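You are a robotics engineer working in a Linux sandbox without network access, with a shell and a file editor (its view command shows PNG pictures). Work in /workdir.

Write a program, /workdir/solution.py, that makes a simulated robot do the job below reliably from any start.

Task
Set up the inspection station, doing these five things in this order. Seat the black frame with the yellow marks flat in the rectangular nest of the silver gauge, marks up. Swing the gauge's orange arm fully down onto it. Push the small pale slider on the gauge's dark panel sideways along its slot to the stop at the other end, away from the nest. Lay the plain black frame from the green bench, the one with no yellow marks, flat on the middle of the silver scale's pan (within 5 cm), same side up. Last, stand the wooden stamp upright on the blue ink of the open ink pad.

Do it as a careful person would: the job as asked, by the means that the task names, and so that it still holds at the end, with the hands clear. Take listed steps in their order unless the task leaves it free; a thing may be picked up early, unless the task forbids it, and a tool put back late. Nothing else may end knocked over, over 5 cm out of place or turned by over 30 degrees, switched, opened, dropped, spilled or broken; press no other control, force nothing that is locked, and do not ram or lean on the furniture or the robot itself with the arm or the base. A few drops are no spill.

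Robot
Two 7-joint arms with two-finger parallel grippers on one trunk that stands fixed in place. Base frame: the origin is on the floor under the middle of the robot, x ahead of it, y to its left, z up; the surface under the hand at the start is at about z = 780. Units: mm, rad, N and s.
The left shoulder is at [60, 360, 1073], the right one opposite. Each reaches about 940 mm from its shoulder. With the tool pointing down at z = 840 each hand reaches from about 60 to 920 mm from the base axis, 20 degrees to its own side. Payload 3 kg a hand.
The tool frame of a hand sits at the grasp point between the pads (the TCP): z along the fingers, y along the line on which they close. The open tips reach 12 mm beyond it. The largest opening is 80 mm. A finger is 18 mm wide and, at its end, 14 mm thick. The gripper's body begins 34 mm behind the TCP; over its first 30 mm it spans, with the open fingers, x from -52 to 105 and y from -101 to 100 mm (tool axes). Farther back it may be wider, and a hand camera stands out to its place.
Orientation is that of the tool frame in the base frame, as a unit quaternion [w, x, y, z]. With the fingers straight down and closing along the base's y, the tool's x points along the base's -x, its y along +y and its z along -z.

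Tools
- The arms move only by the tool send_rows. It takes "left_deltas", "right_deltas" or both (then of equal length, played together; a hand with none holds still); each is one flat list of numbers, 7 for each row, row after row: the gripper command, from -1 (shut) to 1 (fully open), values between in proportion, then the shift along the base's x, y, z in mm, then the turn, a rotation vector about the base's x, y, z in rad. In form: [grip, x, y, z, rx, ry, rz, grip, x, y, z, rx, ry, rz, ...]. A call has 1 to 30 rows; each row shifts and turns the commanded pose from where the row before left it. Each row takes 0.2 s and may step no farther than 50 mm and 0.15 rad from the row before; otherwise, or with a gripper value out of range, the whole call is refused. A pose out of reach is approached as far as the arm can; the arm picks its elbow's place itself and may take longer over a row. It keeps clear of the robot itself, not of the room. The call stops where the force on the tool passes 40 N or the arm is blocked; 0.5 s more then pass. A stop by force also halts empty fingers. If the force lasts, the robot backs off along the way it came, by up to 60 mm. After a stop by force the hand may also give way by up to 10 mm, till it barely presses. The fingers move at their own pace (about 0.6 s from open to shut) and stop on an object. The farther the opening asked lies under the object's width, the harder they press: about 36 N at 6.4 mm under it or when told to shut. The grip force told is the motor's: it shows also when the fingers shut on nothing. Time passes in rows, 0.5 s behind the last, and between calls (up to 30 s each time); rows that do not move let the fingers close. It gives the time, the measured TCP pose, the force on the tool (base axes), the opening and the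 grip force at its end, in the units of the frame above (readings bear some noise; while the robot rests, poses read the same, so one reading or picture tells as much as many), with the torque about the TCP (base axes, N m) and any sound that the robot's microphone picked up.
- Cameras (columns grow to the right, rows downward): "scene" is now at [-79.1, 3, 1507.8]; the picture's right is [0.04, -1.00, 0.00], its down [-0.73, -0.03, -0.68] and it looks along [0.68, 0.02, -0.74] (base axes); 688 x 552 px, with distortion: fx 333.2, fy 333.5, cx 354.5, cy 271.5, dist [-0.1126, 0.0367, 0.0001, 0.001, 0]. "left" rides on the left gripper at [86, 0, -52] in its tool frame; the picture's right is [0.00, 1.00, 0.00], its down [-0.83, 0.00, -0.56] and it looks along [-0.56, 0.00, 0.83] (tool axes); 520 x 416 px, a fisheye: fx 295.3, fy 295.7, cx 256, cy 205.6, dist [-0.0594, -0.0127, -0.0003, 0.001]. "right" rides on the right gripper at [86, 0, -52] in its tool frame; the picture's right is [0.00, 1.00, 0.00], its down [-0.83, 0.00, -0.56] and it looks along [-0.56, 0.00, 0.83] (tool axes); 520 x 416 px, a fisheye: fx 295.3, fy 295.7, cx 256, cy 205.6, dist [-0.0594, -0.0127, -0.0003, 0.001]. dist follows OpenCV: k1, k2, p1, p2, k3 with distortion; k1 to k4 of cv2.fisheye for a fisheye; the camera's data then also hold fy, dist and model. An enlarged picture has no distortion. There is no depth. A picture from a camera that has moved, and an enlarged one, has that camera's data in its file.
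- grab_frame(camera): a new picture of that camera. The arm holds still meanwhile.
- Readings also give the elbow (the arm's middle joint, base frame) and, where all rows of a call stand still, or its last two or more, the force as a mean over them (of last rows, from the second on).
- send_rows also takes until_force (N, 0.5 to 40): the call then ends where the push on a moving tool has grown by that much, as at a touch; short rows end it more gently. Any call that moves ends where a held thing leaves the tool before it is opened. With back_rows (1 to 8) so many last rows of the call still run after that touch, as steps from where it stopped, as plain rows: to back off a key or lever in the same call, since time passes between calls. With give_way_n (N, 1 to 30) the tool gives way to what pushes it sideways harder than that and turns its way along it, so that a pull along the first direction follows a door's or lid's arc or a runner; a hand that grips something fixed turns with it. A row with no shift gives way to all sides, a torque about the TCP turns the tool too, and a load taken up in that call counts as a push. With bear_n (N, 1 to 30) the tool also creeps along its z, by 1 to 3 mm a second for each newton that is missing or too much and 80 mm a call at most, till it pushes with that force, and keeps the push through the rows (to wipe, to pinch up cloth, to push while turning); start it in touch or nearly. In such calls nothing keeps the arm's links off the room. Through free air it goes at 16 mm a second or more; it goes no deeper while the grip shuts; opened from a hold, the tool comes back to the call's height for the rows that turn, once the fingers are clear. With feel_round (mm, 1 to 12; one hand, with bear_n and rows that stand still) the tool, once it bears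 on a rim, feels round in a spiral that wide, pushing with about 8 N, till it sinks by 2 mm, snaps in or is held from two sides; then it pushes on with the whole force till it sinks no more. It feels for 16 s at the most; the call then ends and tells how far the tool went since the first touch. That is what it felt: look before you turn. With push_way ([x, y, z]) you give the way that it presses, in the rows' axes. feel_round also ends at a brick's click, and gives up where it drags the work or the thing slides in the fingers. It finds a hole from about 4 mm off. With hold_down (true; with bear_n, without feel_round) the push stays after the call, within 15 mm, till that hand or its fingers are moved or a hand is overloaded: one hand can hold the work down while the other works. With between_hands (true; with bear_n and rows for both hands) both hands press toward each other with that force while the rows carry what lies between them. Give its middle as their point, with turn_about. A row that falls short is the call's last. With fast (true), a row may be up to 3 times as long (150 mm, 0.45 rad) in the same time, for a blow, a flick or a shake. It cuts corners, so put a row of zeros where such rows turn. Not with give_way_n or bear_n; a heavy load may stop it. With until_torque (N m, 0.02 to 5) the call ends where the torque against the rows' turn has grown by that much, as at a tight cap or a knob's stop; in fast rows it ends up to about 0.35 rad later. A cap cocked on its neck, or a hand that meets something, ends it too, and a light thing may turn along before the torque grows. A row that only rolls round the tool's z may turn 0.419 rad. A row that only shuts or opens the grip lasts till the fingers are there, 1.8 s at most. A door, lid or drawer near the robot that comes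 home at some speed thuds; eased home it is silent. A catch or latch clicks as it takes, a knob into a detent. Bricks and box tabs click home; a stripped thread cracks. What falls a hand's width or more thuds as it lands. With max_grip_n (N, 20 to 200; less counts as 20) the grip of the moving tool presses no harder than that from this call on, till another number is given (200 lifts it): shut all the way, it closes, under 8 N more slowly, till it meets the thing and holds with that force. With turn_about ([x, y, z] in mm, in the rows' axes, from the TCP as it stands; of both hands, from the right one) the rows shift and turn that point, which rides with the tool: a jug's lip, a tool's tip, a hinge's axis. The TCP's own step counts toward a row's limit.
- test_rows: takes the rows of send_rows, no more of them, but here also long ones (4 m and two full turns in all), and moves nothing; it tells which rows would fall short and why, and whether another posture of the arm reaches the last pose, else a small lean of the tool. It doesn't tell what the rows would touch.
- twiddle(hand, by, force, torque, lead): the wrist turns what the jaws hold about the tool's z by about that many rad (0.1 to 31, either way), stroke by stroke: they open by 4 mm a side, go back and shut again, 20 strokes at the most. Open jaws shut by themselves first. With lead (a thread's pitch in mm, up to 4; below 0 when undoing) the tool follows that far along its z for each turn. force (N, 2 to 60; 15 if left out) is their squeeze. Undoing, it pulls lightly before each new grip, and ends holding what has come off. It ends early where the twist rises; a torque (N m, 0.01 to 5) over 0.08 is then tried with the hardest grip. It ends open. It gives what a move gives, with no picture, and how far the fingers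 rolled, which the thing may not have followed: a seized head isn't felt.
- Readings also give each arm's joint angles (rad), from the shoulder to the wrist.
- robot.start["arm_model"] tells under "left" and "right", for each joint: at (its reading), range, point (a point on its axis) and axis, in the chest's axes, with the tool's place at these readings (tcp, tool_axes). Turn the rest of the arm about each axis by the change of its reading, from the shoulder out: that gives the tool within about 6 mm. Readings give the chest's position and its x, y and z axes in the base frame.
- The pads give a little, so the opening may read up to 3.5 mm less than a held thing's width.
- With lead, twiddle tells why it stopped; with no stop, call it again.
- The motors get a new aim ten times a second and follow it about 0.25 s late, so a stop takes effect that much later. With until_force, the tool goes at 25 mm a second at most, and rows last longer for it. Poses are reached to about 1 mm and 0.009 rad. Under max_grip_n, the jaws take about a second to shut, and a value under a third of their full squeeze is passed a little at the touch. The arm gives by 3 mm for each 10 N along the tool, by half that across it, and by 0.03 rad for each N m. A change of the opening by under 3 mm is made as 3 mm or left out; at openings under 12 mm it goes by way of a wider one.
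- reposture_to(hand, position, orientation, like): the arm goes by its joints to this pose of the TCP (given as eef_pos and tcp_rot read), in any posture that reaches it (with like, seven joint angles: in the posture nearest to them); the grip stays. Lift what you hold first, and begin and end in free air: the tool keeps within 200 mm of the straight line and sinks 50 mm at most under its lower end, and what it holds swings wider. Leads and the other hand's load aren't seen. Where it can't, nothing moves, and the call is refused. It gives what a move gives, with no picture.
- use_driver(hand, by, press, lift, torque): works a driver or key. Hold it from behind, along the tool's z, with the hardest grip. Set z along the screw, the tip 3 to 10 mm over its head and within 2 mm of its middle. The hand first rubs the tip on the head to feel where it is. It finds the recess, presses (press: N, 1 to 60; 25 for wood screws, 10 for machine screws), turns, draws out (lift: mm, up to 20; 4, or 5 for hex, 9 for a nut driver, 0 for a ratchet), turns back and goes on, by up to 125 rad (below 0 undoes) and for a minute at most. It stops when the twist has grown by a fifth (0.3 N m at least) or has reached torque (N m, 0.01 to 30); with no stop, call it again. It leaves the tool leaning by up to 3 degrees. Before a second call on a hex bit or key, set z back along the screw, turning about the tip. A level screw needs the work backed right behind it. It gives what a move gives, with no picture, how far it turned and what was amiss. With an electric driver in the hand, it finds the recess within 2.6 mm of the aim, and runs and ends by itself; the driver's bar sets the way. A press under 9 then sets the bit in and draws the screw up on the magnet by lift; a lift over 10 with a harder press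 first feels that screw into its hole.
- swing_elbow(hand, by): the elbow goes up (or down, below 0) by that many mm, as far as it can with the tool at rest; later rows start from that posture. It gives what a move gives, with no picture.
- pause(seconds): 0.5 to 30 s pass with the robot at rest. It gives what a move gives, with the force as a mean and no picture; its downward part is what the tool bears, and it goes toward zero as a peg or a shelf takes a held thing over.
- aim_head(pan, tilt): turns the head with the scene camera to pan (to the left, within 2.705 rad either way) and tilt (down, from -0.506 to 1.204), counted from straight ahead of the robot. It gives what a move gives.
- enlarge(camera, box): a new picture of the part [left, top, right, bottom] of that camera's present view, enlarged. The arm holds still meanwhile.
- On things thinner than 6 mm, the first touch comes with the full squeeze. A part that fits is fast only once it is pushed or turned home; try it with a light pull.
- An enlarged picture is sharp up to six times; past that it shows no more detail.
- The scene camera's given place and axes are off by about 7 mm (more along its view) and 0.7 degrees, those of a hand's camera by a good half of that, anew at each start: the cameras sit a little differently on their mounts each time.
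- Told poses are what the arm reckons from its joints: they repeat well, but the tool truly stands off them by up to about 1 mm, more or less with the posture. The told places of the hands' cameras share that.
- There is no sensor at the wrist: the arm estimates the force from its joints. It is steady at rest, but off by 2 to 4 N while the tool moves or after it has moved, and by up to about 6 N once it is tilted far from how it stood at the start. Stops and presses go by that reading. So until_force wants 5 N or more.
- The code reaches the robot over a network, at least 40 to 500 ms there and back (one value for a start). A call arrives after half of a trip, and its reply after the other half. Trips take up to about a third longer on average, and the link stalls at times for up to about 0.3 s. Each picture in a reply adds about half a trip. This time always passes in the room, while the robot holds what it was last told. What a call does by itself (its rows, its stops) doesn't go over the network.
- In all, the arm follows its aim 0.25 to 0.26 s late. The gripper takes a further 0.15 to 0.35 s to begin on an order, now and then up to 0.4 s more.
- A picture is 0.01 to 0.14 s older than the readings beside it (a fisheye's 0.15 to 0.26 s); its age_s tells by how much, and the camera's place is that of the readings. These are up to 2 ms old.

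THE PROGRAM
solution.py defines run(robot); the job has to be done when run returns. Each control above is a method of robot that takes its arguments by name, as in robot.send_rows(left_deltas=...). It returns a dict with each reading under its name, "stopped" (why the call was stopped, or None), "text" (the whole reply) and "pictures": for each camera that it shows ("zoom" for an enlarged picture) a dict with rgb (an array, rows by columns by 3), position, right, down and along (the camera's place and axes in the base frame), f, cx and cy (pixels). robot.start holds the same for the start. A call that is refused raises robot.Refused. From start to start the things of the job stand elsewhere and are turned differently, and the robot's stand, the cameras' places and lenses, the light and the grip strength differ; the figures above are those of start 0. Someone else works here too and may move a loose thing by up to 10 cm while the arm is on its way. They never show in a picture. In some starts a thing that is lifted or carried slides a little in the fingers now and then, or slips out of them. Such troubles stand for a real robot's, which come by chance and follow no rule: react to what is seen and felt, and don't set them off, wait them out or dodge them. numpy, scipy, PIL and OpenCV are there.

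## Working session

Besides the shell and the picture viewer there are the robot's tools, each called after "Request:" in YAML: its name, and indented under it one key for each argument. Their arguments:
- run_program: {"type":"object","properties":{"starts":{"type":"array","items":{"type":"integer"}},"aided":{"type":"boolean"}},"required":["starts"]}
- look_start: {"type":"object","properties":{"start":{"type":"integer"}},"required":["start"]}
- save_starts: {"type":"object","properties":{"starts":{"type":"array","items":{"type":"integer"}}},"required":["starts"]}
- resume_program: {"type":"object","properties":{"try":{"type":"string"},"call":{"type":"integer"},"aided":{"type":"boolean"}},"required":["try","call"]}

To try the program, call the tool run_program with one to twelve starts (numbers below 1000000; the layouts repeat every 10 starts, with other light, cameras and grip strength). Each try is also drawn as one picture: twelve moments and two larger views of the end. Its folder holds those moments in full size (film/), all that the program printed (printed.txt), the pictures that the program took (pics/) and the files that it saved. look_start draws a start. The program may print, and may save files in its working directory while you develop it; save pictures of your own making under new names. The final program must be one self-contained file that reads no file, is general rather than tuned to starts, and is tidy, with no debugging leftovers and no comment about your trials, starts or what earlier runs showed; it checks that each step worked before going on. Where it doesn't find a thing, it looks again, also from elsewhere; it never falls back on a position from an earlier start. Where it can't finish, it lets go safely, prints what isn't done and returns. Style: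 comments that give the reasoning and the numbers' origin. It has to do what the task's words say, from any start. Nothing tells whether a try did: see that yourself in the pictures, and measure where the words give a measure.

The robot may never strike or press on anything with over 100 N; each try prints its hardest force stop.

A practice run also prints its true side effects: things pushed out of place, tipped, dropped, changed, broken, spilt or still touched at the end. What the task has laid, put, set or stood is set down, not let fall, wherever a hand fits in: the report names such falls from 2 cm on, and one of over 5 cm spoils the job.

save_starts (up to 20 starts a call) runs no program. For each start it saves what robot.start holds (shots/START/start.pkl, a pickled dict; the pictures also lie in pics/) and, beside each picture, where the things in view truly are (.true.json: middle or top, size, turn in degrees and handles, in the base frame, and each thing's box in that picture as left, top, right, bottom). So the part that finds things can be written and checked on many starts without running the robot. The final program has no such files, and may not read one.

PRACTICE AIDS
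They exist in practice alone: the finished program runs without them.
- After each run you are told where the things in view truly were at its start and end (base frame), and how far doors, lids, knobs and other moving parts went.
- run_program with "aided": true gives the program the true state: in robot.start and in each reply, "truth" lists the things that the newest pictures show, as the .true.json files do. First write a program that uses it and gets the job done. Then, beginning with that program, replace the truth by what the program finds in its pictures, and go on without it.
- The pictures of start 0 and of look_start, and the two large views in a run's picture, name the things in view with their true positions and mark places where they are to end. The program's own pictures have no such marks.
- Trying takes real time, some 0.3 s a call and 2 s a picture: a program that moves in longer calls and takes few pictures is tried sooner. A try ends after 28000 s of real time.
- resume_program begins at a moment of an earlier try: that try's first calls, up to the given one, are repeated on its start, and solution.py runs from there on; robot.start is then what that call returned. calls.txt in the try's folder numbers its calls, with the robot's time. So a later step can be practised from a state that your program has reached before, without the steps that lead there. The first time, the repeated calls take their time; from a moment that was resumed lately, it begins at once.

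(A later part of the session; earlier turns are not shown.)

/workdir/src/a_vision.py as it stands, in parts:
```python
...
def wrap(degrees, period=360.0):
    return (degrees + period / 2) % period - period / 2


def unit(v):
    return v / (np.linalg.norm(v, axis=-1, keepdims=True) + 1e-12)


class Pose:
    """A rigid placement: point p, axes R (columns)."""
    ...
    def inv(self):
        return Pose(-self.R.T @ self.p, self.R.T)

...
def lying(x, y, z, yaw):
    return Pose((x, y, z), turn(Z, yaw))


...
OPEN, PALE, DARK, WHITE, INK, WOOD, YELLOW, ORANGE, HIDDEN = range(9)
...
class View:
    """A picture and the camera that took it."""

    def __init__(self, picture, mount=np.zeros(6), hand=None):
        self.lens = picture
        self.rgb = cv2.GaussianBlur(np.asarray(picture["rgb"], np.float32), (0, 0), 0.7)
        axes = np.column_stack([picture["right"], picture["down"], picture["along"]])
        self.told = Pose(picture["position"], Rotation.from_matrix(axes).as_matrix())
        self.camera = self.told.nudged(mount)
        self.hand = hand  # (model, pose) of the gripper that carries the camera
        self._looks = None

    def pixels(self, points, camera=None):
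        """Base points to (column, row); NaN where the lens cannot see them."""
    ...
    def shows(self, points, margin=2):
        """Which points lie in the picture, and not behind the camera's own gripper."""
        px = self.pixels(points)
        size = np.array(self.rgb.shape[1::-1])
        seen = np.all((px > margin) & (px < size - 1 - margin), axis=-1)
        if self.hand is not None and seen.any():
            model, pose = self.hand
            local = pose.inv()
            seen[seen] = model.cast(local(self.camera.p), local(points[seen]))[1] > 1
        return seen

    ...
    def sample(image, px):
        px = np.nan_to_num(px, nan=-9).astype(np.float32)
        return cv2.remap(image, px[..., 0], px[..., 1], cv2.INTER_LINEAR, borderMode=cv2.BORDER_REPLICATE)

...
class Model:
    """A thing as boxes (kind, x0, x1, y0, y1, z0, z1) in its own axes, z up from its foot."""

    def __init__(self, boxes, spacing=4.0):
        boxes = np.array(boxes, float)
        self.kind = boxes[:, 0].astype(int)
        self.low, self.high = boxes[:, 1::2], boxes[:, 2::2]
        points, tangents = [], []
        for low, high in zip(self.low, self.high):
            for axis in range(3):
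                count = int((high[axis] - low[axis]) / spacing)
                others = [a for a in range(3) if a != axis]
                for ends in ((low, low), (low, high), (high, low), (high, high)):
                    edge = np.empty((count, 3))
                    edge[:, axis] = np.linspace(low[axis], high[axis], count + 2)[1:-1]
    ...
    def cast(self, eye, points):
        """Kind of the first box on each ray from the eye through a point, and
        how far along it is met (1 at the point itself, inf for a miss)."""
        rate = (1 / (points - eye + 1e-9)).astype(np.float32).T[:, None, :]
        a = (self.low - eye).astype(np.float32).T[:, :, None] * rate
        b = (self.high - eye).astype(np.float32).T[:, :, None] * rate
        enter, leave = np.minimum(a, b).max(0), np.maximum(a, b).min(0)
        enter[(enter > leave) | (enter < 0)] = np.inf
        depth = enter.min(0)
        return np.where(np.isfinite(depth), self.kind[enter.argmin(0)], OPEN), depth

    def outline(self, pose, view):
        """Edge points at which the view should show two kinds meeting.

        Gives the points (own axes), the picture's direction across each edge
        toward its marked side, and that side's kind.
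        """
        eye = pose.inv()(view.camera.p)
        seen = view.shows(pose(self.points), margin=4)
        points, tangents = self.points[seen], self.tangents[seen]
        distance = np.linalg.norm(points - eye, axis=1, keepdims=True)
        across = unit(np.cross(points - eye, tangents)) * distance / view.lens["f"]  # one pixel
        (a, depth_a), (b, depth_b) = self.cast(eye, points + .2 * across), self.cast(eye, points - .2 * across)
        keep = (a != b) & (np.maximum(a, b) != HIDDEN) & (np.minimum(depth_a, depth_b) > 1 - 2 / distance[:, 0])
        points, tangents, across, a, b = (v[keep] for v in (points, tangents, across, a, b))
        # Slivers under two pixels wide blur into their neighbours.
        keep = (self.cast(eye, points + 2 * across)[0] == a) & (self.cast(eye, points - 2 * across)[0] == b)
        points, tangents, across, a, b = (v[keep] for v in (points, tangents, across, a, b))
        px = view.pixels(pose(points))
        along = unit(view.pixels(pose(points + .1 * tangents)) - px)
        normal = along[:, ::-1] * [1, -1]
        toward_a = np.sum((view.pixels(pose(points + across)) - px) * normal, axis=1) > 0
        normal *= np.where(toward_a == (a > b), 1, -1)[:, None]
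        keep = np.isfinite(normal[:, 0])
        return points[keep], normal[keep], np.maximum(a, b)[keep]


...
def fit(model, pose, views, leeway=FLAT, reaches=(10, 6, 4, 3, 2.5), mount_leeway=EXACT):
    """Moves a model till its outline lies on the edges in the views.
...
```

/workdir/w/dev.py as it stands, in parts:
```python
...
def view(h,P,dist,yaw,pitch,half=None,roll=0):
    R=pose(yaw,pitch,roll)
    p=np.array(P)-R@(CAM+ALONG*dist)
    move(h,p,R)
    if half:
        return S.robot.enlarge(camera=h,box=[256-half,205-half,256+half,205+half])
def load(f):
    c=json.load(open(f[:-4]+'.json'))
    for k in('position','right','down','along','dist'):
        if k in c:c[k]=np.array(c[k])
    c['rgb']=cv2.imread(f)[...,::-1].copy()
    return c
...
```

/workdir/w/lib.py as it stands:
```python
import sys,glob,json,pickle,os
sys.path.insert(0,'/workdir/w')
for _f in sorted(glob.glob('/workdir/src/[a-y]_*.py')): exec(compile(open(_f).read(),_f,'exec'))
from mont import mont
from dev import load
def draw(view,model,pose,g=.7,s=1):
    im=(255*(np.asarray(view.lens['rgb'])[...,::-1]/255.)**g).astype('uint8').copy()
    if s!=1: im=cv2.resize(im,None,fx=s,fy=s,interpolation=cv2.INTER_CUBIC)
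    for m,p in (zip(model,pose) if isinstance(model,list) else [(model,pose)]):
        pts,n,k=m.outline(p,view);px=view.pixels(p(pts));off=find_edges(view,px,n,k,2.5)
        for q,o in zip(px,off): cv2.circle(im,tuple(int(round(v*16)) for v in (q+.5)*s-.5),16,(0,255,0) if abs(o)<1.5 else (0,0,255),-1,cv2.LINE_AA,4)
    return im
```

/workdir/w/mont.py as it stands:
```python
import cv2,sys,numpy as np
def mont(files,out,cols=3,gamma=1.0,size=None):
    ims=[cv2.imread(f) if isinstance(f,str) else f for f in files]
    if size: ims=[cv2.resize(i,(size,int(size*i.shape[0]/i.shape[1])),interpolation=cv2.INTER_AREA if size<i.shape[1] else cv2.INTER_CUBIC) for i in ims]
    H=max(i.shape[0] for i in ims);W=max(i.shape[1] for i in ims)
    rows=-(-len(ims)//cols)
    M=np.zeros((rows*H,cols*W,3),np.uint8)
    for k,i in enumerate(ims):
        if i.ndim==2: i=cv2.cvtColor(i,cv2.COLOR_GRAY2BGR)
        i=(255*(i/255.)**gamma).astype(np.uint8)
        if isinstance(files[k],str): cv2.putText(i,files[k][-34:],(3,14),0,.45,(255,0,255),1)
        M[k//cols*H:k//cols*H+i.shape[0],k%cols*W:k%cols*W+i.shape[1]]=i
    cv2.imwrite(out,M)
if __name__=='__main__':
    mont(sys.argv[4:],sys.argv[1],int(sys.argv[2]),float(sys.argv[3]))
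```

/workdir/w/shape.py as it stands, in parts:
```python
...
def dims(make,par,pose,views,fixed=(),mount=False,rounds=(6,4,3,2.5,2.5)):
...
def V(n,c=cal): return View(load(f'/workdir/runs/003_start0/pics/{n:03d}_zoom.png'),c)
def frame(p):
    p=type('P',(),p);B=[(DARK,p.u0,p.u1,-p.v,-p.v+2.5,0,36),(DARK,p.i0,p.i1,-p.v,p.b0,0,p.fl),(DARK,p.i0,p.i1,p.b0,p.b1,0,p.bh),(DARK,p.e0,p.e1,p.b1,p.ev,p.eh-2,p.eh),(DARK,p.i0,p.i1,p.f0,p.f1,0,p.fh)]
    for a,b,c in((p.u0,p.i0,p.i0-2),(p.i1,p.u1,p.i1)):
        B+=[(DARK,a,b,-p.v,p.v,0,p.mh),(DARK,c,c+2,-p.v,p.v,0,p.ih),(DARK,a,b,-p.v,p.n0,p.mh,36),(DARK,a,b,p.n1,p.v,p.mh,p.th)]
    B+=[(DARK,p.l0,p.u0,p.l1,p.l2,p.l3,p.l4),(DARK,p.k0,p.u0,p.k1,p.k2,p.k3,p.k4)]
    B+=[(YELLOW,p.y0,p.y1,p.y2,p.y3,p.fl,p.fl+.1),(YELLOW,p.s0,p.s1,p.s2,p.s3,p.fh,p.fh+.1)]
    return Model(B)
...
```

View /workdir/w/a.png

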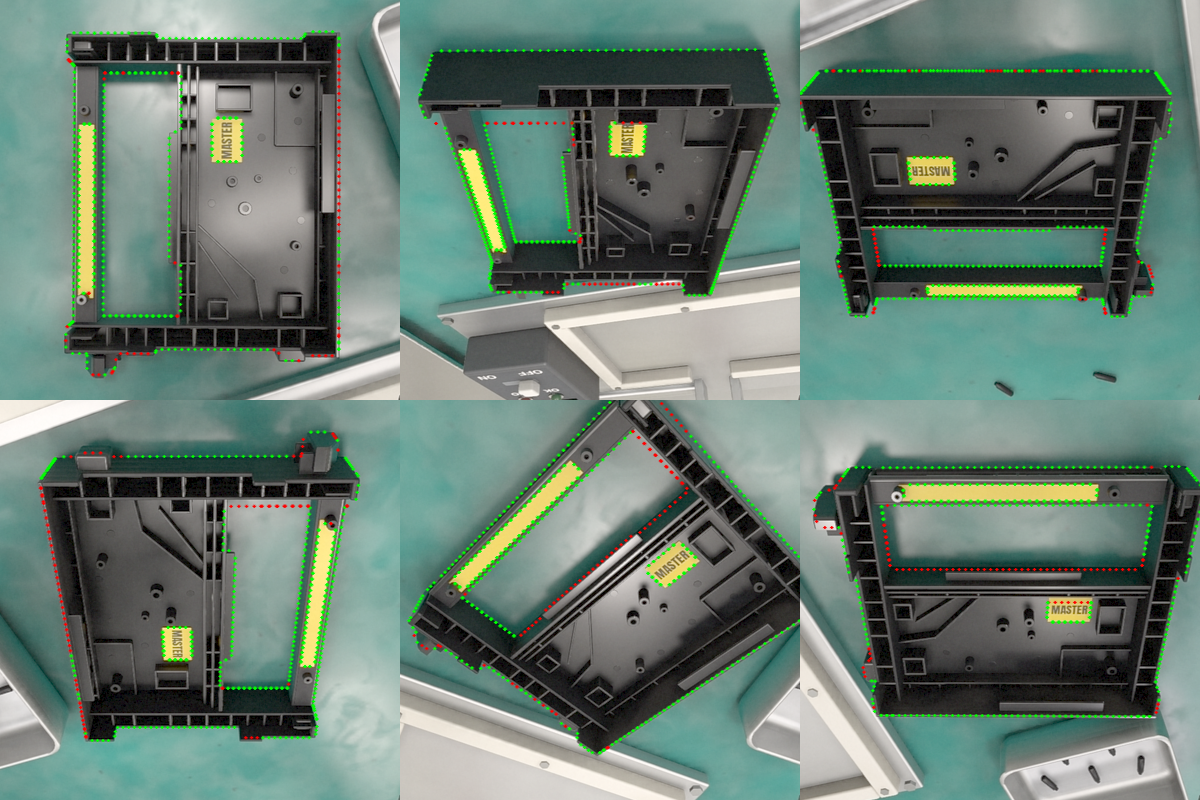

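```bash
cd /workdir/w; cat > s2.py <<'EOF'
from shape import *
import shape
def gauge(p,arm=True):
    p=type('P',(),p)
    B=[(PALE,p.x0,p.x1,p.y0,p.y1,p.z0,12),(DARK,p.px0,p.px1,p.py0,p.py1,12,p.ph),(WHITE,-25-p.sx,-25+p.sx,-154-p.sy,-154+p.sy,p.ph,p.sh)]
    B+=[(PALE,-92,92,-112,-98,12,26),(PALE,-92,92,98,112,12,26),(PALE,-92,-78,-112,112,12,26),(PALE,78,92,-112,112,12,26),(HIDDEN,118,162,-30,16,12,85),(HIDDEN,95,180,-22,8,60,232)]
    return Model(B)
par=dict(u0=-81,u1=95,v=75,i0=-66,i1=80,b0=3,b1=12.5,fl=3,bh=24,e0=-32,e1=42,ev=19,eh=16,f0=60,f1=74,fh=19,mh=24,ih=36,n0=-57,n1=25.5,th=34,l0=-95,l1=50,l2=65,l3=5,l4=25,k0=-87,k1=-58,k2=-43,k3=15,k4=22,y0=27,y1=53,y2=-24,y3=-6,s0=-51,s1=47,s2=62,s3=71)
vs=[V(n) for n in (6,8,10,13,16,18,20,23,26,28,31,33,36,38,41,43)]
par,P=dims(frame,par,lying(565,70,780,162),vs,mount=True,fixed=('b0','v','u1','l0'))
ims=[draw(vs[i],frame(par),P,.55)[60:460,60:460] for i in (2,12,14)]
g=dict(x0=-104,x1=180,y0=-207,y1=127,z0=11.5,px0=-58,px1=80,py0=-200,py1=-120,ph=46,sx=9,sy=7,sh=62)
vs=[V(n) for n in (46,48,51,53,55,58,61,64,68,71)]
for v in vs: v.hand=None
g,P=dims(gauge,g,lying(785,92,780,0),vs,fixed=('z0',),rounds=(10,6,4,3,2.5,2.5))
ims+=[cv2.resize(draw(vs[i],gauge(g),P,1),(400,400),interpolation=cv2.INTER_AREA) for i in (0,1,3)]
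mont(ims,'a.png',3)
EOF
python3 s2.py
```

```text
{'u0': -81.5, 'u1': 95.0, 'v': 75.0, 'i0': -67.9, 'i1': 81.5, 'b0': 3.0, 'b1': 12.4, 'fl': 3.4, 'bh': 21.4, 'e0': -33.7, 'e1': 43.0, 'ev': 19.4, 'eh': 15.6, 'f0': 60.7, 'f1': 74.7, 'fh': 17.1, 'mh': 24.0, 'ih': 33.3, 'n0': -56.7, 'n1': 25.7, 'th': 32.9, 'l0': -95.0, 'l1': 50.5, 'l2': 65.3, 'l3': 2.9, 'l4': 24.3, 'k0': -89.0, 'k1': -59.5, 'k2': -44.2, 'k3': 13.0, 'k4': 19.2, 'y0': 26.6, 'y1': 53.2, 'y2': -24.1, 'y3': -5.7, 's0': -51.2, 's1': 47.2, 's2': 62.8, 's3': 71.8}
state [ 0.45  0.34  0.    0.    0.    0.57 -1.47 -1.23 -1.39 -0.23  0.28 -0.6 ] med 0.29
{'x0': -104.5, 'x1': 184.1, 'y0': -205.7, 'y1': 127.6, 'z0': 11.5, 'px0': -59.4, 'px1': 78.8, 'py0': -201.6, 'py1': -123.2, 'ph': 46.6, 'sx': 7.5, 'sy': 6.1, 'sh': 58.4}
state [ 0.14 -0.83 -0.   -0.    0.    0.08 -0.    0.   -0.   -0.05 -0.01 -0.04] med 0.25
```

View /workdir/w/a.png

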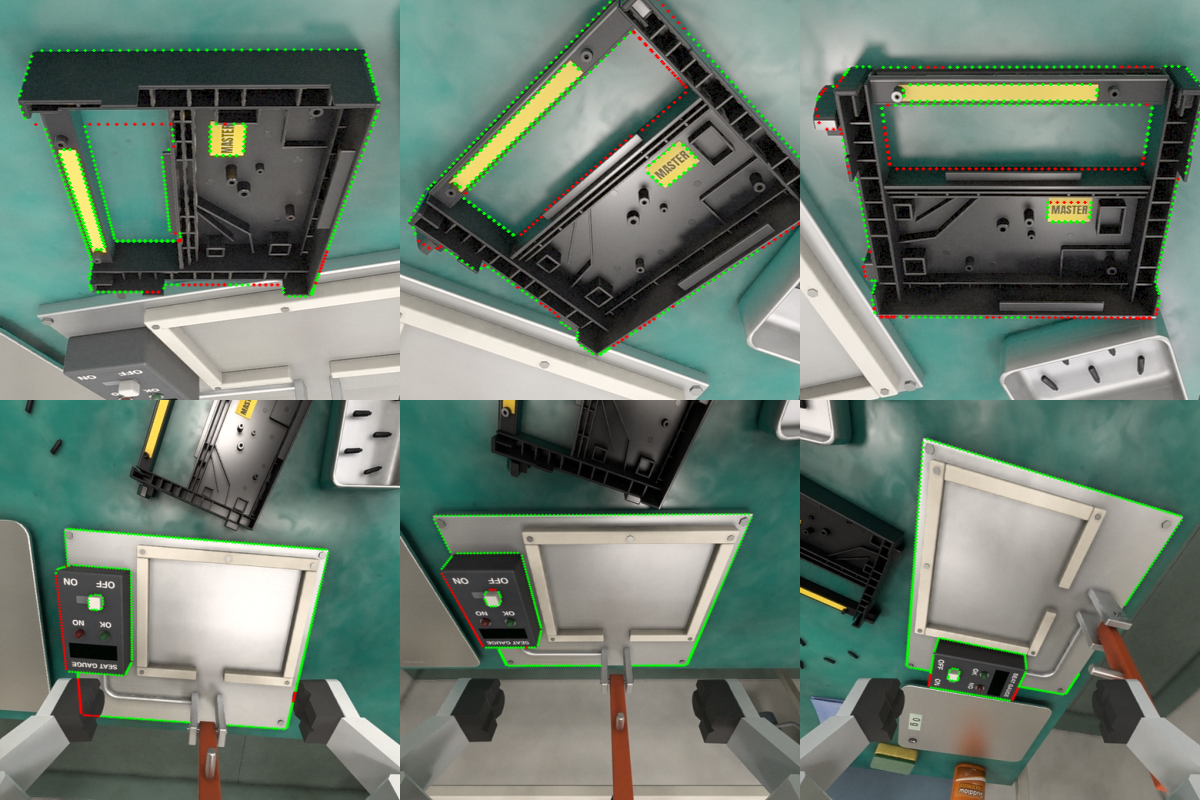

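```bash
cd /workdir/w; cat > s3.py <<'EOF'
from shape import *
def frame2(p):
    p=type('P',(),p);B=[(DARK,p.u0,p.u1,-p.v,-p.v+2.5,0,36),(DARK,p.i0,p.i1,-p.v,p.b0,0,p.fl),(DARK,p.i0,p.i1,p.b0,p.b1,0,p.bh),(DARK,p.e0,p.e1,p.b1,p.ev,p.eh-2,p.eh),(DARK,p.i0,p.i1,p.f0,p.f1,0,p.fh)]
    for a,b,c in((p.u0,p.i0,p.u0),(p.i1,p.u1,p.u1-2.5)):
        B+=[(DARK,a,b,-p.v,p.v,0,p.mh),(DARK,c,c+2.5,-p.v,p.n0,p.mh,36),(DARK,c,c+2.5,p.n1,p.v,p.mh,p.th)]
    B+=[(DARK,p.l0,p.u0,p.l1,p.l2,p.l3,p.l4),(DARK,p.k0,p.u0,p.k1,p.k2,p.k3,p.k4)]
    B+=[(YELLOW,p.y0,p.y1,p.y2,p.y3,p.fl,p.fl+.1),(YELLOW,p.s0,p.s1,p.s2,p.s3,p.fh,p.fh+.1)]
    return Model(B)
par={'u0': -81.5, 'u1': 95.0, 'v': 75.0, 'i0': -67.5, 'i1': 81.5, 'b0': 3.0, 'b1': 13, 'fl': 3.4, 'bh': 19, 'e0': -33.7, 'e1': 43.0, 'ev': 19.4, 'eh': 15.6, 'f0': 60.7, 'f1': 74.7, 'fh': 17.1, 'mh': 24.0, 'n0': -56.7, 'n1': 25.7, 'th': 32.9, 'l0': -95.0, 'l1': 50.5, 'l2': 65.3, 'l3': 2.9, 'l4': 24.3, 'k0': -89.0, 'k1': -59.5, 'k2': -44.2, 'k3': 13.0, 'k4': 19.2, 'y0': 26.6, 'y1': 53.2, 'y2': -24.1, 'y3': -5.7, 's0': -51.2, 's1': 47.2, 's2': 62.8, 's3': 71.8}
def stamp(p):
    p=type('P',(),p);return Model([(WOOD,-p.a,p.a,-p.b,p.b,p.z0,p.z1),(HIDDEN,-11,11,-11,11,p.z1,50),(HIDDEN,-16,16,-16,16,50,79)],2)
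def pad(p):
    p=type('P',(),p);return Model([(INK,-p.a,p.a,-p.b,p.b,0,14),(DARK,-p.c,p.c,-p.d,p.d,0,13.9),(DARK,-p.c,p.c,p.d-2,p.d,0,16),(DARK,-p.c,p.c,-p.d,2-p.d,0,16),(DARK,p.c-2,p.c,-p.d,p.d,0,16),(DARK,-p.c,2-p.c,-p.d,p.d,0,16)],3)
if __name__=='__main__':
    vs=[V(n) for n in (6,8,10,13,16,18,20,23,26,28,31,33,36,38,41,43)]
    par,P=dims(frame2,par,lying(565,70,780,162),vs,mount=True,fixed=('b0','v','u1','l0'),rounds=(8,6,4,3,2.5,2.5))
    ims=[draw(vs[i],frame2(par),P,.55)[60:460,60:460] for i in (2,12,14)]
    vs=[V(n) for n in (76,79,81,84,86,89,91)]
    s,P=dims(stamp,dict(a=31,b=16,z0=4,z1=20),lying(260,-40,780,94),vs)
    q,Q=dims(pad,dict(a=48,b=29,c=55,d=36),lying(253,65,780,7),vs)
    ims+=[draw(vs[i],[stamp(s),pad(q)],[P,Q],1)[60:460,60:460] for i in (0,1,4)]
    mont(ims,'a.png',3)
EOF
python3 s3.py
```

```text
{'u0': -81.7, 'u1': 95.0, 'v': 75.0, 'i0': -68.0, 'i1': 81.3, 'b0': 3.0, 'b1': 12.3, 'fl': 3.4, 'bh': 21.5, 'e0': -33.8, 'e1': 42.8, 'ev': 19.4, 'eh': 15.7, 'f0': 60.7, 'f1': 74.7, 'fh': 17.2, 'mh': 23.9, 'n0': -56.7, 'n1': 25.6, 'th': 32.8, 'l0': -95.0, 'l1': 50.3, 'l2': 63.5, 'l3': 3.1, 'l4': 31.3, 'k0': -89.1, 'k1': -59.4, 'k2': -44.7, 'k3': 4.1, 'k4': 19.4, 'y0': 26.6, 'y1': 53.1, 'y2': -24.1, 'y3': -5.8, 's0': -51.3, 's1': 47.1, 's2': 62.8, 's3': 71.8}
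state [ 0.55  0.41  0.    0.    0.    0.52 -1.52 -1.26 -1.59 -0.24  0.29 -0.55] med 0.3
{'a': 30.2, 'b': 14.6, 'z0': 3.2, 'z1': 16.2}
state [-0.22 -0.21 -0.    0.    0.    0.31  0.   -0.    0.    0.    0.   -0.  ] med 0.35
{'a': 49.4, 'b': 30.7, 'c': 53.5, 'd': 34.6}
state [-0.27  0.02 -0.    0.   -0.    0.39  0.    0.    0.   -0.05  0.03 -0.  ] med 0.38
```

View /workdir/w/a.png

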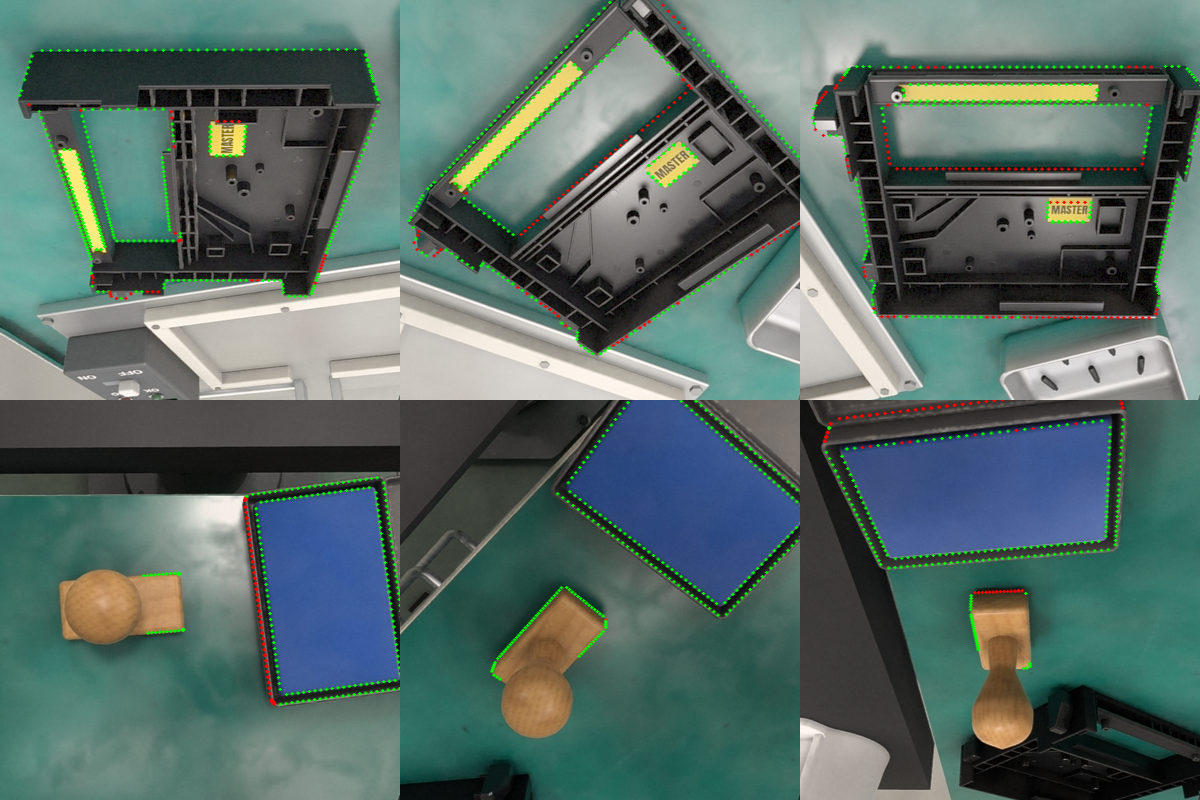

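```bash
cd /workdir; python3 - <<'EOF'
s=open('src/a_vision.py').read()
s=s.replace('''    def __init__(self, picture, mount=np.zeros(6), hand=None):''','''    def __init__(self, picture, mount=np.zeros(6)):''')
s=s.replace('''        self.hand = hand  # (model, pose) of the gripper that carries the camera
''','''        self.screens = []  # (model, pose) of what is known to block the view
''')
s=s.replace('''        """Which points lie in the picture, and not behind the camera's own gripper."""''','''        """Which points lie in the picture, and behind none of its screens."""''')
s=s.replace('''        if self.hand is not None and seen.any():
            model, pose = self.hand
            local''','''        for model, pose in self.screens:
            local''')
s=s.replace('''    """A thing as boxes (kind, x0, x1, y0, y1, z0, z1) in its own axes, z up from its foot."""

    def __init__(self, boxes, spacing=4.0):
        boxes = np.array(boxes, float)
        self.kind = boxes[:, 0].astype(int)
''','''    """A thing in its own axes, z up from its foot, made of boxes
    (kind, x0, x1, y0, y1, z0, z1) and balls (kind, x, y, z, radius)."""

    def __init__(self, boxes, balls=(), spacing=4.0):
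        boxes, balls = np.array(boxes, float), np.array(balls, float).reshape(-1, 5)
        self.kind = np.concatenate([boxes[:, 0], balls[:, 0]]).astype(int)
        self.centres, self.radii = balls[:, 1:4], balls[:, 4]
''')
s=s.replace('''        """Kind of the first box on each ray from the eye through a point, and
        how far along it is met (1 at the point itself, inf for a miss)."""
        rate = (1 / (points - eye + 1e-9)).astype(np.float32).T[:, None, :]
''','''        """Kind of the first part on each ray from the eye through a point, and
        how far along it is met (1 at the point itself, inf for a miss)."""
        rays = points - eye + 1e-9
        rate = (1 / rays).astype(np.float32).T[:, None, :]
''')
s=s.replace('''        enter[(enter > leave) | (enter < 0)] = np.inf
        depth = enter.min(0)
''','''        enter[enter > leave] = np.inf
        length, to_centre = np.linalg.norm(rays, axis=1), self.centres - eye
        nearest = to_centre @ rays.T / length
        chord = nearest**2 + (self.radii**2 - np.sum(to_centre**2, axis=1))[:, None]
        enter = np.vstack([enter, np.where(chord > 0, (nearest - np.sqrt(np.abs(chord))) / length, np.inf)])
        enter[enter < 0] = np.inf
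        depth = enter.min(0)
''')
s=s.replace('''        seen = view.shows(pose(self.points), margin=4)
        points, tangents = self.points[seen], self.tangents[seen]
''','''        points, tangents = [self.points], [self.tangents]
        angles = np.linspace(0, 2 * np.pi, 40, endpoint=False)[:, None]
        for centre, radius in zip(self.centres, self.radii):
            toward, sine = unit(eye - centre), min(radius / np.linalg.norm(eye - centre), 1)
            side = unit(np.cross(toward, X + .3 * Y))
            spokes = np.cos(angles) * side + np.sin(angles) * np.cross(toward, side)
            points.append(centre + radius * (sine * toward + np.sqrt(1 - sine**2) * spokes))
            tangents.append(np.cross(toward, spokes))
        points, tangents = np.concatenate(points), np.concatenate(tangents)
        seen = view.shows(pose(points), margin=4)
        points, tangents = points[seen], tangents[seen]
''')
s=s.replace("(np.minimum(depth_a, depth_b) > 1 - 2 / distance[:, 0])","(np.minimum(depth_a, depth_b) > 1 - 3 / distance[:, 0])")
s+='''

def level_grid(x0, x1, y0, y1, z, cell):
    xs, ys = np.arange(x0, x1 + cell / 2, cell), np.arange(y0, y1 + cell / 2, cell)
    return np.stack([*np.meshgrid(xs, ys, indexing="ij"), np.full((len(xs), len(ys)), float(z))], -1)


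def match(model, view, area, foot, yaws, cell, parallax=True):
    """Slides and turns a model's colour patches over an area (x0, x1, y0, y1) of the bench.

    A patch scores by how much more it looks like its kind than its surroundings
    do. Gives the best score (0 to 1) and yaw at each place, and the places.
    """
    level = foot + np.median(model.high[:, 2]) * .7
    half = cell * np.ceil(np.linalg.norm(model.points[:, :2], axis=1).max() / cell + 8)
    x0, x1, y0, y1 = area
    ground = level_grid(x0 - half, x1 + half, y0 - half, y1 + half, level, cell)
    px, seen = view.pixels(ground), view.shows(ground)
    kinds = [kind for kind in np.unique(model.kind) if kind not in (WHITE, HIDDEN)]
    looks = {kind: np.where(seen, view.sample(view.looks(kind), px), np.float32(.3)) for kind in kinds}
    middle = np.array([(x0 + x1) / 2, (y0 + y1) / 2, 0])
    patch = level_grid(-half, half, -half, half, level, cell) + middle
    eye = view.camera.p if parallax else middle + 1e4 * Z
    scores = []
    for yaw in yaws:
        local = lying(*middle[:2], foot, yaw).inv()
        drawn = model.cast(local(eye), local(patch.reshape(-1, 3)))[0].reshape(patch.shape[:2])
        score, total = 0, 1e-9
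        for kind in kinds:
            inside = drawn == kind
            around = (cv2.dilate(inside.astype(np.uint8), np.ones((9, 9))) > 0) & ~inside & (drawn != HIDDEN)
            template = inside / (inside.sum() + 1) - around / (around.sum() + 1)
            weight = np.sqrt(inside.sum())
            score = score + weight * cv2.matchTemplate(looks[kind], template.astype(np.float32), cv2.TM_CCORR)
            total += weight
        scores.append(score / total)
    scores, rim = np.array(scores), len(patch) // 2
    return scores.max(0), np.asarray(yaws)[scores.argmax(0)], ground[rim:rim + scores.shape[1], rim:rim + scores.shape[2], :2]


def agreement(model, pose, view, kind):
    """How much the view looks like a kind where the model shows that kind; NaN if that is out of sight."""
    boxes = model.kind[:len(model.low)] == kind
    steps = np.stack(np.meshgrid(*[np.linspace(.2, .8, 6)] * 2, [.99]), -1).reshape(-1, 1, 3)
    points = (model.low[boxes] + steps * (model.high - model.low)[boxes]).reshape(-1, 3)
    points = pose(points[model.cast(pose.inv()(view.camera.p), points)[0] == kind])
    points = points[view.shows(points)]
    if len(points) < 6:
        return np.nan
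    return float(view.sample(view.looks(kind), view.pixels(points)[None]).mean())
'''
open('src/a_vision.py','w').write(s)
EOF
cat > src/b_things.py <<'EOF'


# ---------------------------------------------------------------- the things
# All sizes are in mm, measured in calibrated close-up pictures.

BENCH = 780.0
WORK_AREA = (170, 960, -800, 800)  # the part of the bench that the hands can get at

# A frame is 190 x 150 x 36 with its lugs; the thin back wall is at -y, the front bar at +y.
FRAME_BOXES = [
    (DARK, -81.5, 95, -75, -72.5, 0, 36),  # back wall
    (DARK, -68, 81.5, -75, 3, 0, 3.4),  # floor
    (DARK, -68, 81.5, 3, 12.4, 0, 21.5),  # cross beam
    (DARK, -33.8, 42.8, 12.4, 19.4, 13.7, 15.7),  # its ledge
    (DARK, -68, 81.5, 60.7, 74.7, 0, 17.2),  # front bar
    (DARK, -81.5, -68, -75, 75, 0, 24), (DARK, 81.5, 95, -75, 75, 0, 24),  # side rails
    (DARK, -81.5, -79, -75, -56.7, 24, 36), (DARK, 92.5, 95, -75, -56.7, 24, 36),  # their raised ends
    (DARK, -81.5, -79, 25.6, 75, 24, 33), (DARK, 92.5, 95, 25.6, 75, 24, 33),
    (DARK, -95, -81.5, 50.4, 65, 3, 24.3), (DARK, -89, -81.5, -59.5, -44.5, 10, 19.3),  # lugs
]
MARK_BOXES = [(YELLOW, 26.6, 53.1, -24.1, -5.8, 3.4, 3.5), (YELLOW, -51.3, 47.1, 62.8, 71.8, 17.2, 17.3)]

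# The gauge's origin is on the bench under the middle of the nest; x points to the hinge.
NEST_FLOOR, FENCE_TOP = 12.0, 26.0
PIVOT = np.array([140, -7, 67.0])
SLIDER = np.array([-25, -154, 58.4])  # middle of its top when at the nest's end of the slot
SLIDER_TRAVEL = 18.0
GAUGE_BOXES = [
    (PALE, -104.5, 184, -206, 127.5, 11.5, NEST_FLOOR),  # plate; its sides mirror the bench
    (PALE, -92, -78, -112, 112, 12, FENCE_TOP), (PALE, 78, 92, -112, 112, 12, FENCE_TOP),
    (PALE, -92, 92, -112, -98, 12, FENCE_TOP), (PALE, -92, 92, 98, 112, 12, FENCE_TOP),
    (DARK, -59.4, 78.8, -202, -123.2, 12, 46.6),  # panel
    (HIDDEN, -35, -15, -181, -146, 46.6, 60),  # slider, anywhere in its slot
    (HIDDEN, 116, 164, -30, 16, 12, 85),  # hinge posts
]
SLIDER_MODEL = Model([(WHITE, -8, 8, -6.5, 6.5, -11.8, 0), (DARK, -16, 16, -30, 30, -13, -11.8)], spacing=1.5)
# The gauge's arm, lying down, from its pivot: bar, probe pin and knob.
LEVER_MODEL = Model([(ORANGE, -162, 0, -11, 11, -6, 6), (HIDDEN, -77, -67, -5, 5, -38, -6)], [(HIDDEN, -145, 0, 30, 17)])

PAN = np.array([18, 0, 18.0])  # middle of the pan; the display takes the scale's near end
INK_TOP = 14.0


class Thing:
    """What is known of a thing: its model, how to search for it and where it was last seen."""

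    def __init__(self, name, model, cell, yaws):
        self.name, self.model, self.cell, self.yaws = name, model, cell, yaws
        self.pose = None


def make_things():
    facing = np.arange(-40, 41, 5)  # gauge and scale face the robot
    stamp = Model([(WOOD, -30.4, 30.4, -15, 15, 3.2, 16.2)],
                  [(WOOD, 0, 0, z, radius) for z, radius in ((62.5, 15.5), (52, 12.5), (42, 9.5), (32, 7.5), (22, 8))], 2)
    pad = Model([(INK, -49.4, 49.4, -30.7, 30.7, 0, INK_TOP), (DARK, -53.5, 53.5, -34.6, 34.6, 0, INK_TOP - .1)], spacing=3)
    return (Thing("gauge", Model(GAUGE_BOXES), 5, facing),
            Thing("scale", Model([(PALE, -145, 145, -115, 115, 16, 18)]), 5, facing),
            Thing("marked frame", Model(FRAME_BOXES + MARK_BOXES), 3.5, np.arange(0, 360, 7.5)),
            Thing("plain frame", Model(FRAME_BOXES), 3.5, np.arange(0, 360, 7.5)),
            Thing("stamp", stamp, 1.8, np.arange(0, 180, 10)),
            Thing("ink pad", pad, 2.2, np.arange(0, 180, 7.5)))


MARKS = Model(FRAME_BOXES + MARK_BOXES)


def gripper_model(width):
    """The gripper in tool axes: the two fingertips, their shanks, the body and the camera."""
    half = width / 2
    boxes = [(HIDDEN, -52, 40, -101, 101, -64, -34), (HIDDEN, 88, 105, -25, 25, -64, -54)]
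    for side in (1, -1):
        for x, inner, outer, z0, z1 in ((10, 0, 15, -10, 12), (12, 6, 22, -22, -8), (12, 8, 28, -34, -20)):
            boxes.append((HIDDEN, -x, x, *sorted([side * (half + inner), side * (half + outer)]), z0, z1))
    return Model(boxes, spacing=50)


def search(thing, view, area=WORK_AREA, foot=BENCH):
    """The best sighting of a thing in an area as (score, pose), or None."""
    scores, yaws, places = match(thing.model, view, area, foot, thing.yaws[::2], 1.6 * thing.cell, parallax=False)
    sightings = []
    for _ in range(3):
        peak = np.unravel_index(scores.argmax(), scores.shape)
        if scores[peak] < .15:
            break
        x, y = places[peak]
        slack = 10 * thing.cell
        scores[np.linalg.norm(places - (x, y), axis=-1) < 2.5 * slack] = 0
        fine, yaw, place = match(thing.model, view, (x - slack, x + slack, y - slack, y + slack), foot, thing.yaws, thing.cell)
        best = np.unravel_index(fine.argmax(), fine.shape)
        pose, share, _ = fit(thing.model, lying(*place[best], foot, yaw[best]), [view], reaches=(6, 4, 2.5, 2.5))
        if "frame" in thing.name:
            marks = agreement(MARKS, pose, view, YELLOW)
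            if not (marks > .25 if "marked" in thing.name else marks < .1):
                continue
        sightings.append((float(fine[best]) * share, pose, float(fine[best]), share))
    return max(sightings, key=lambda sighting: sighting[0], default=None)
EOF
cat >> w/lib.py <<'EOF'
def tool_of(r,h):
    q=r[h+'_tcp_rot'];return Pose(r[h+'_eef_pos'],Rotation.from_quat([*q[1:],q[0]]).as_matrix())
def true_poses(things):
    T={}
    for t in things:
        n=t['name']
        if n=='gauge nest':T['gauge']=lying(*t['top'][:2],780,t['yaw']+90)
        if n=='kitchen scale pan':T['scale']=lying(t['top'][0]-18,t['top'][1],780,t['yaw']+90)
        if n=='ink pad' and 'top' in t:T['ink pad']=lying(*t['top'][:2],780,t['yaw'])
        for a,b,h in(('yellow-marked master frame','marked frame',18),('plastic frame','plain frame',18),('rubber stamp','stamp',39)):
            if n==a:T[b]=lying(*t['centre'][:2],t['centre'][2]-h,t['yaw'])
    return T
def err(name,p,t):
    return np.r_[p.p-t.p,wrap(p.yaw-t.yaw,180 if name in('stamp','ink pad') else 360)]
EOF
cat > w/t1.py <<'EOF'
from lib import *
import time
np.set_printoptions(suppress=True,precision=1,linewidth=200)
things=make_things();ims=[]
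for i in range(int(sys.argv[1]),int(sys.argv[2])):
    s=pickle.load(open(f'/workdir/shots/{i}/start.pkl','rb'));T=true_poses(json.load(open(f'/workdir/shots/{i}/pics/000_scene.true.json'))['things'])
    for c in('scene','left','right'):
        v=View(s['pictures'][c]);t0=time.time()
        if c!='scene':v.screens=[(gripper_model(80),tool_of(s,c))]
        o=[]
        for th in things:
            r=search(th,v);vis=v.shows(T[th.name].p[None]+[0,0,15])[0]
            if r is None:o.append(f"{th.name[:6]} {'--MISS--' if vis else '        '}     ");continue
            e=err(th.name,r[1],T[th.name]);ok=np.hypot(*e[:2])<25 and abs(e[3])<12
            o.append(f"{th.name[:6]} {r[2]:.2f} {r[3]:.2f} {'ok ' if ok else 'BAD' if vis else 'bad'}")
        print(i,c[0],' | '.join(o),round(time.time()-t0,1))
EOF
cd w; OMP_NUM_THREADS=1 python3 t1.py 0 10
```

```text
0 s gauge 0.67 0.63 ok  | scale 0.79 0.80 ok  | marked 0.73 0.97 ok  | plain  0.87 0.98 ok  | stamp 0.85 1.00 ok  | ink pa 0.48 0.91 ok  4.7
0 l gauge 0.75 0.94 ok  | scale 0.89 0.97 ok  | marked 0.63 0.88 ok  | plain  0.34 0.25 bad | stamp 0.46 0.61 bad | ink pa 0.18 0.64 bad 5.1
0 r gauge 0.66 1.00 ok  | scale 0.85 0.96 ok  | marked 0.72 0.93 ok  | plain  0.47 0.56 bad | stamp 0.19 0.32 bad | ink pa 0.32 0.32 bad 5.1
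1 s gauge 0.71 0.72 ok  | scale 0.93 0.98 ok  | marked 0.74 0.97 ok  | plain  0.57 0.70 ok  | stamp 0.77 1.00 ok  | ink pa 0.57 0.98 ok  4.7
1 l gauge 0.63 0.90 ok  | scale 0.64 0.95 ok  | marked 0.78 0.96 ok  | plain  0.49 0.98 ok  | stamp 0.84 1.00 ok  | ink pa 0.61 0.97 ok  5.2
1 r gauge 0.75 0.97 ok  | scale 0.97 0.96 ok  | marked 0.72 0.95 ok  | plain  0.49 0.52 bad | stamp 0.86 1.00 ok  | ink pa 0.47 1.00 ok  5.1
2 s gauge 0.75 0.93 ok  | scale 0.92 0.97 ok  | marked 0.77 0.94 ok  | plain  0.81 0.86 ok  | stamp 0.83 0.98 ok  | ink pa 0.58 1.00 ok  4.7
2 l gauge 0.75 0.94 ok  | scale 0.89 0.99 ok  | marked 0.79 0.97 ok  | plain  0.38 0.27 bad | stamp 0.37 0.83 bad | ink pa 0.21 0.42 bad 5.0
2 r gauge 0.73 0.95 ok  | scale 0.93 0.96 ok  | marked 0.58 0.96 ok  | plain  0.44 0.46 bad | stamp 0.33 0.40 bad | ink pa 0.32 0.28 bad 5.0
3 s gauge 0.79 0.82 BAD | scale 0.91 0.48 BAD | marked 0.83 0.85 ok  | plain  0.74 0.68 BAD | stamp 0.80 0.95 ok  | ink pa 0.61 1.00 ok  4.8
3 l gauge 0.76 0.94 ok  | scale 0.84 0.98 ok  | marked 0.40 0.99 ok  | plain  0.36 0.33 bad | stamp 0.34 0.76 bad | ink pa 0.24 0.40 bad 4.9
3 r gauge 0.71 0.97 ok  | scale 0.91 0.96 ok  | marked 0.69 0.98 ok  | plain  0.49 0.82 ok  | stamp 0.56 0.23 bad | ink pa 0.32 0.27 bad 5.0
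4 s gauge 0.60 0.63 ok  | scale 0.89 1.00 ok  | marked 0.81 1.00 ok  | plain  0.73 0.97 ok  | stamp 0.83 1.00 ok  | ink pa 0.54 0.61 ok  4.7
4 l gauge 0.49 0.95 ok  | scale 0.65 0.82 BAD | marked 0.83 0.82 ok  | plain  0.74 0.97 ok  | stamp 0.92 1.00 ok  | ink pa 0.57 0.85 ok  5.2
4 r gauge 0.75 0.93 ok  | scale 0.89 0.64 ok  | marked 0.63 0.85 ok  | plain  0.37 0.43 bad | stamp 0.33 0.58 bad | ink pa 0.23 0.67 bad 5.2
5 s gauge 0.80 0.92 ok  | scale 0.95 0.96 ok  | marked 0.81 0.96 ok  | plain  0.81 0.98 ok  | stamp 0.82 1.00 ok  | ink pa 0.59 0.98 ok  4.7
5 l gauge 0.79 0.92 ok  | scale 0.90 0.98 ok  | marked 0.82 0.93 ok  | plain  0.54 0.41 bad | stamp 0.45 1.00 ok  | ink pa 0.19 0.49 bad 4.9
5 r gauge 0.72 0.98 ok  | scale 0.94 0.92 ok  | marked 0.71 0.96 ok  | plain  0.34 0.36 bad | stamp 0.45 0.36 bad | ink pa 0.32 0.26 bad 5.1
6 s gauge 0.67 0.57 ok  | scale 0.78 0.65 ok  | marked 0.75 0.97 ok  | plain  0.85 0.98 ok  | stamp 0.85 1.00 ok  | ink pa 0.54 0.97 ok  4.7
6 l gauge 0.64 0.92 ok  | scale 0.76 1.00 ok  | marked 0.81 0.94 ok  | plain  0.53 0.22 bad | stamp 0.85 1.00 ok  | ink pa 0.54 0.81 ok  5.1
6 r gauge 0.74 0.98 ok  | scale 0.95 0.93 ok  | marked 0.41 0.77 ok  | plain  0.47 0.26 bad | stamp 0.46 0.39 bad | ink pa 0.34 0.26 bad 5.1
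7 s gauge 0.79 0.85 BAD | scale 0.93 0.86 BAD | marked 0.82 0.83 ok  | plain  0.84 0.97 ok  | stamp 0.86 0.93 ok  | ink pa 0.56 0.89 ok  4.6
7 l gauge 0.82 0.65 ok  | scale 0.67 0.84 ok  | marked               | plain  0.43 0.42 bad | stamp 0.32 0.66 bad | ink pa               4.9
7 r gauge 0.75 0.81 ok  | scale 0.93 0.64 ok  | marked 0.61 0.76 ok  | plain  0.72 0.66 ok  | stamp 0.70 1.00 ok  | ink pa 0.61 1.00 ok  5.2
8 s gauge 0.73 0.87 ok  | scale 0.74 0.85 BAD | marked 0.76 0.95 ok  | plain  0.83 0.99 ok  | stamp 0.80 0.70 ok  | ink pa 0.51 0.78 ok  4.7
8 l gauge 0.70 0.90 ok  | scale 0.68 0.76 BAD | marked 0.84 0.91 ok  | plain  0.48 0.61 BAD | stamp 0.90 0.94 ok  | ink pa 0.68 1.00 ok  5.2
8 r gauge 0.51 0.98 ok  | scale 0.83 0.95 ok  | marked 0.80 0.96 ok  | plain  0.71 0.68 ok  | stamp 0.82 0.78 ok  | ink pa 0.45 0.90 ok  5.3
9 s gauge 0.80 0.91 ok  | scale 0.95 0.96 ok  | marked 0.79 0.95 ok  | plain  0.83 0.99 ok  | stamp 0.83 0.94 ok  | ink pa 0.59 0.89 ok  4.7
9 l gauge 0.73 0.81 ok  | scale 0.81 0.72 ok  | marked 0.82 0.60 ok  | plain  0.60 0.79 ok  | stamp 0.46 0.62 bad | ink pa 0.18 0.52 bad 5.1
9 r gauge 0.68 0.79 ok  | scale 0.90 0.78 ok  | marked 0.69 0.97 ok  | plain  0.34 0.30 bad | stamp 0.50 0.25 BAD | ink pa 0.32 0.26 bad 5.1
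```

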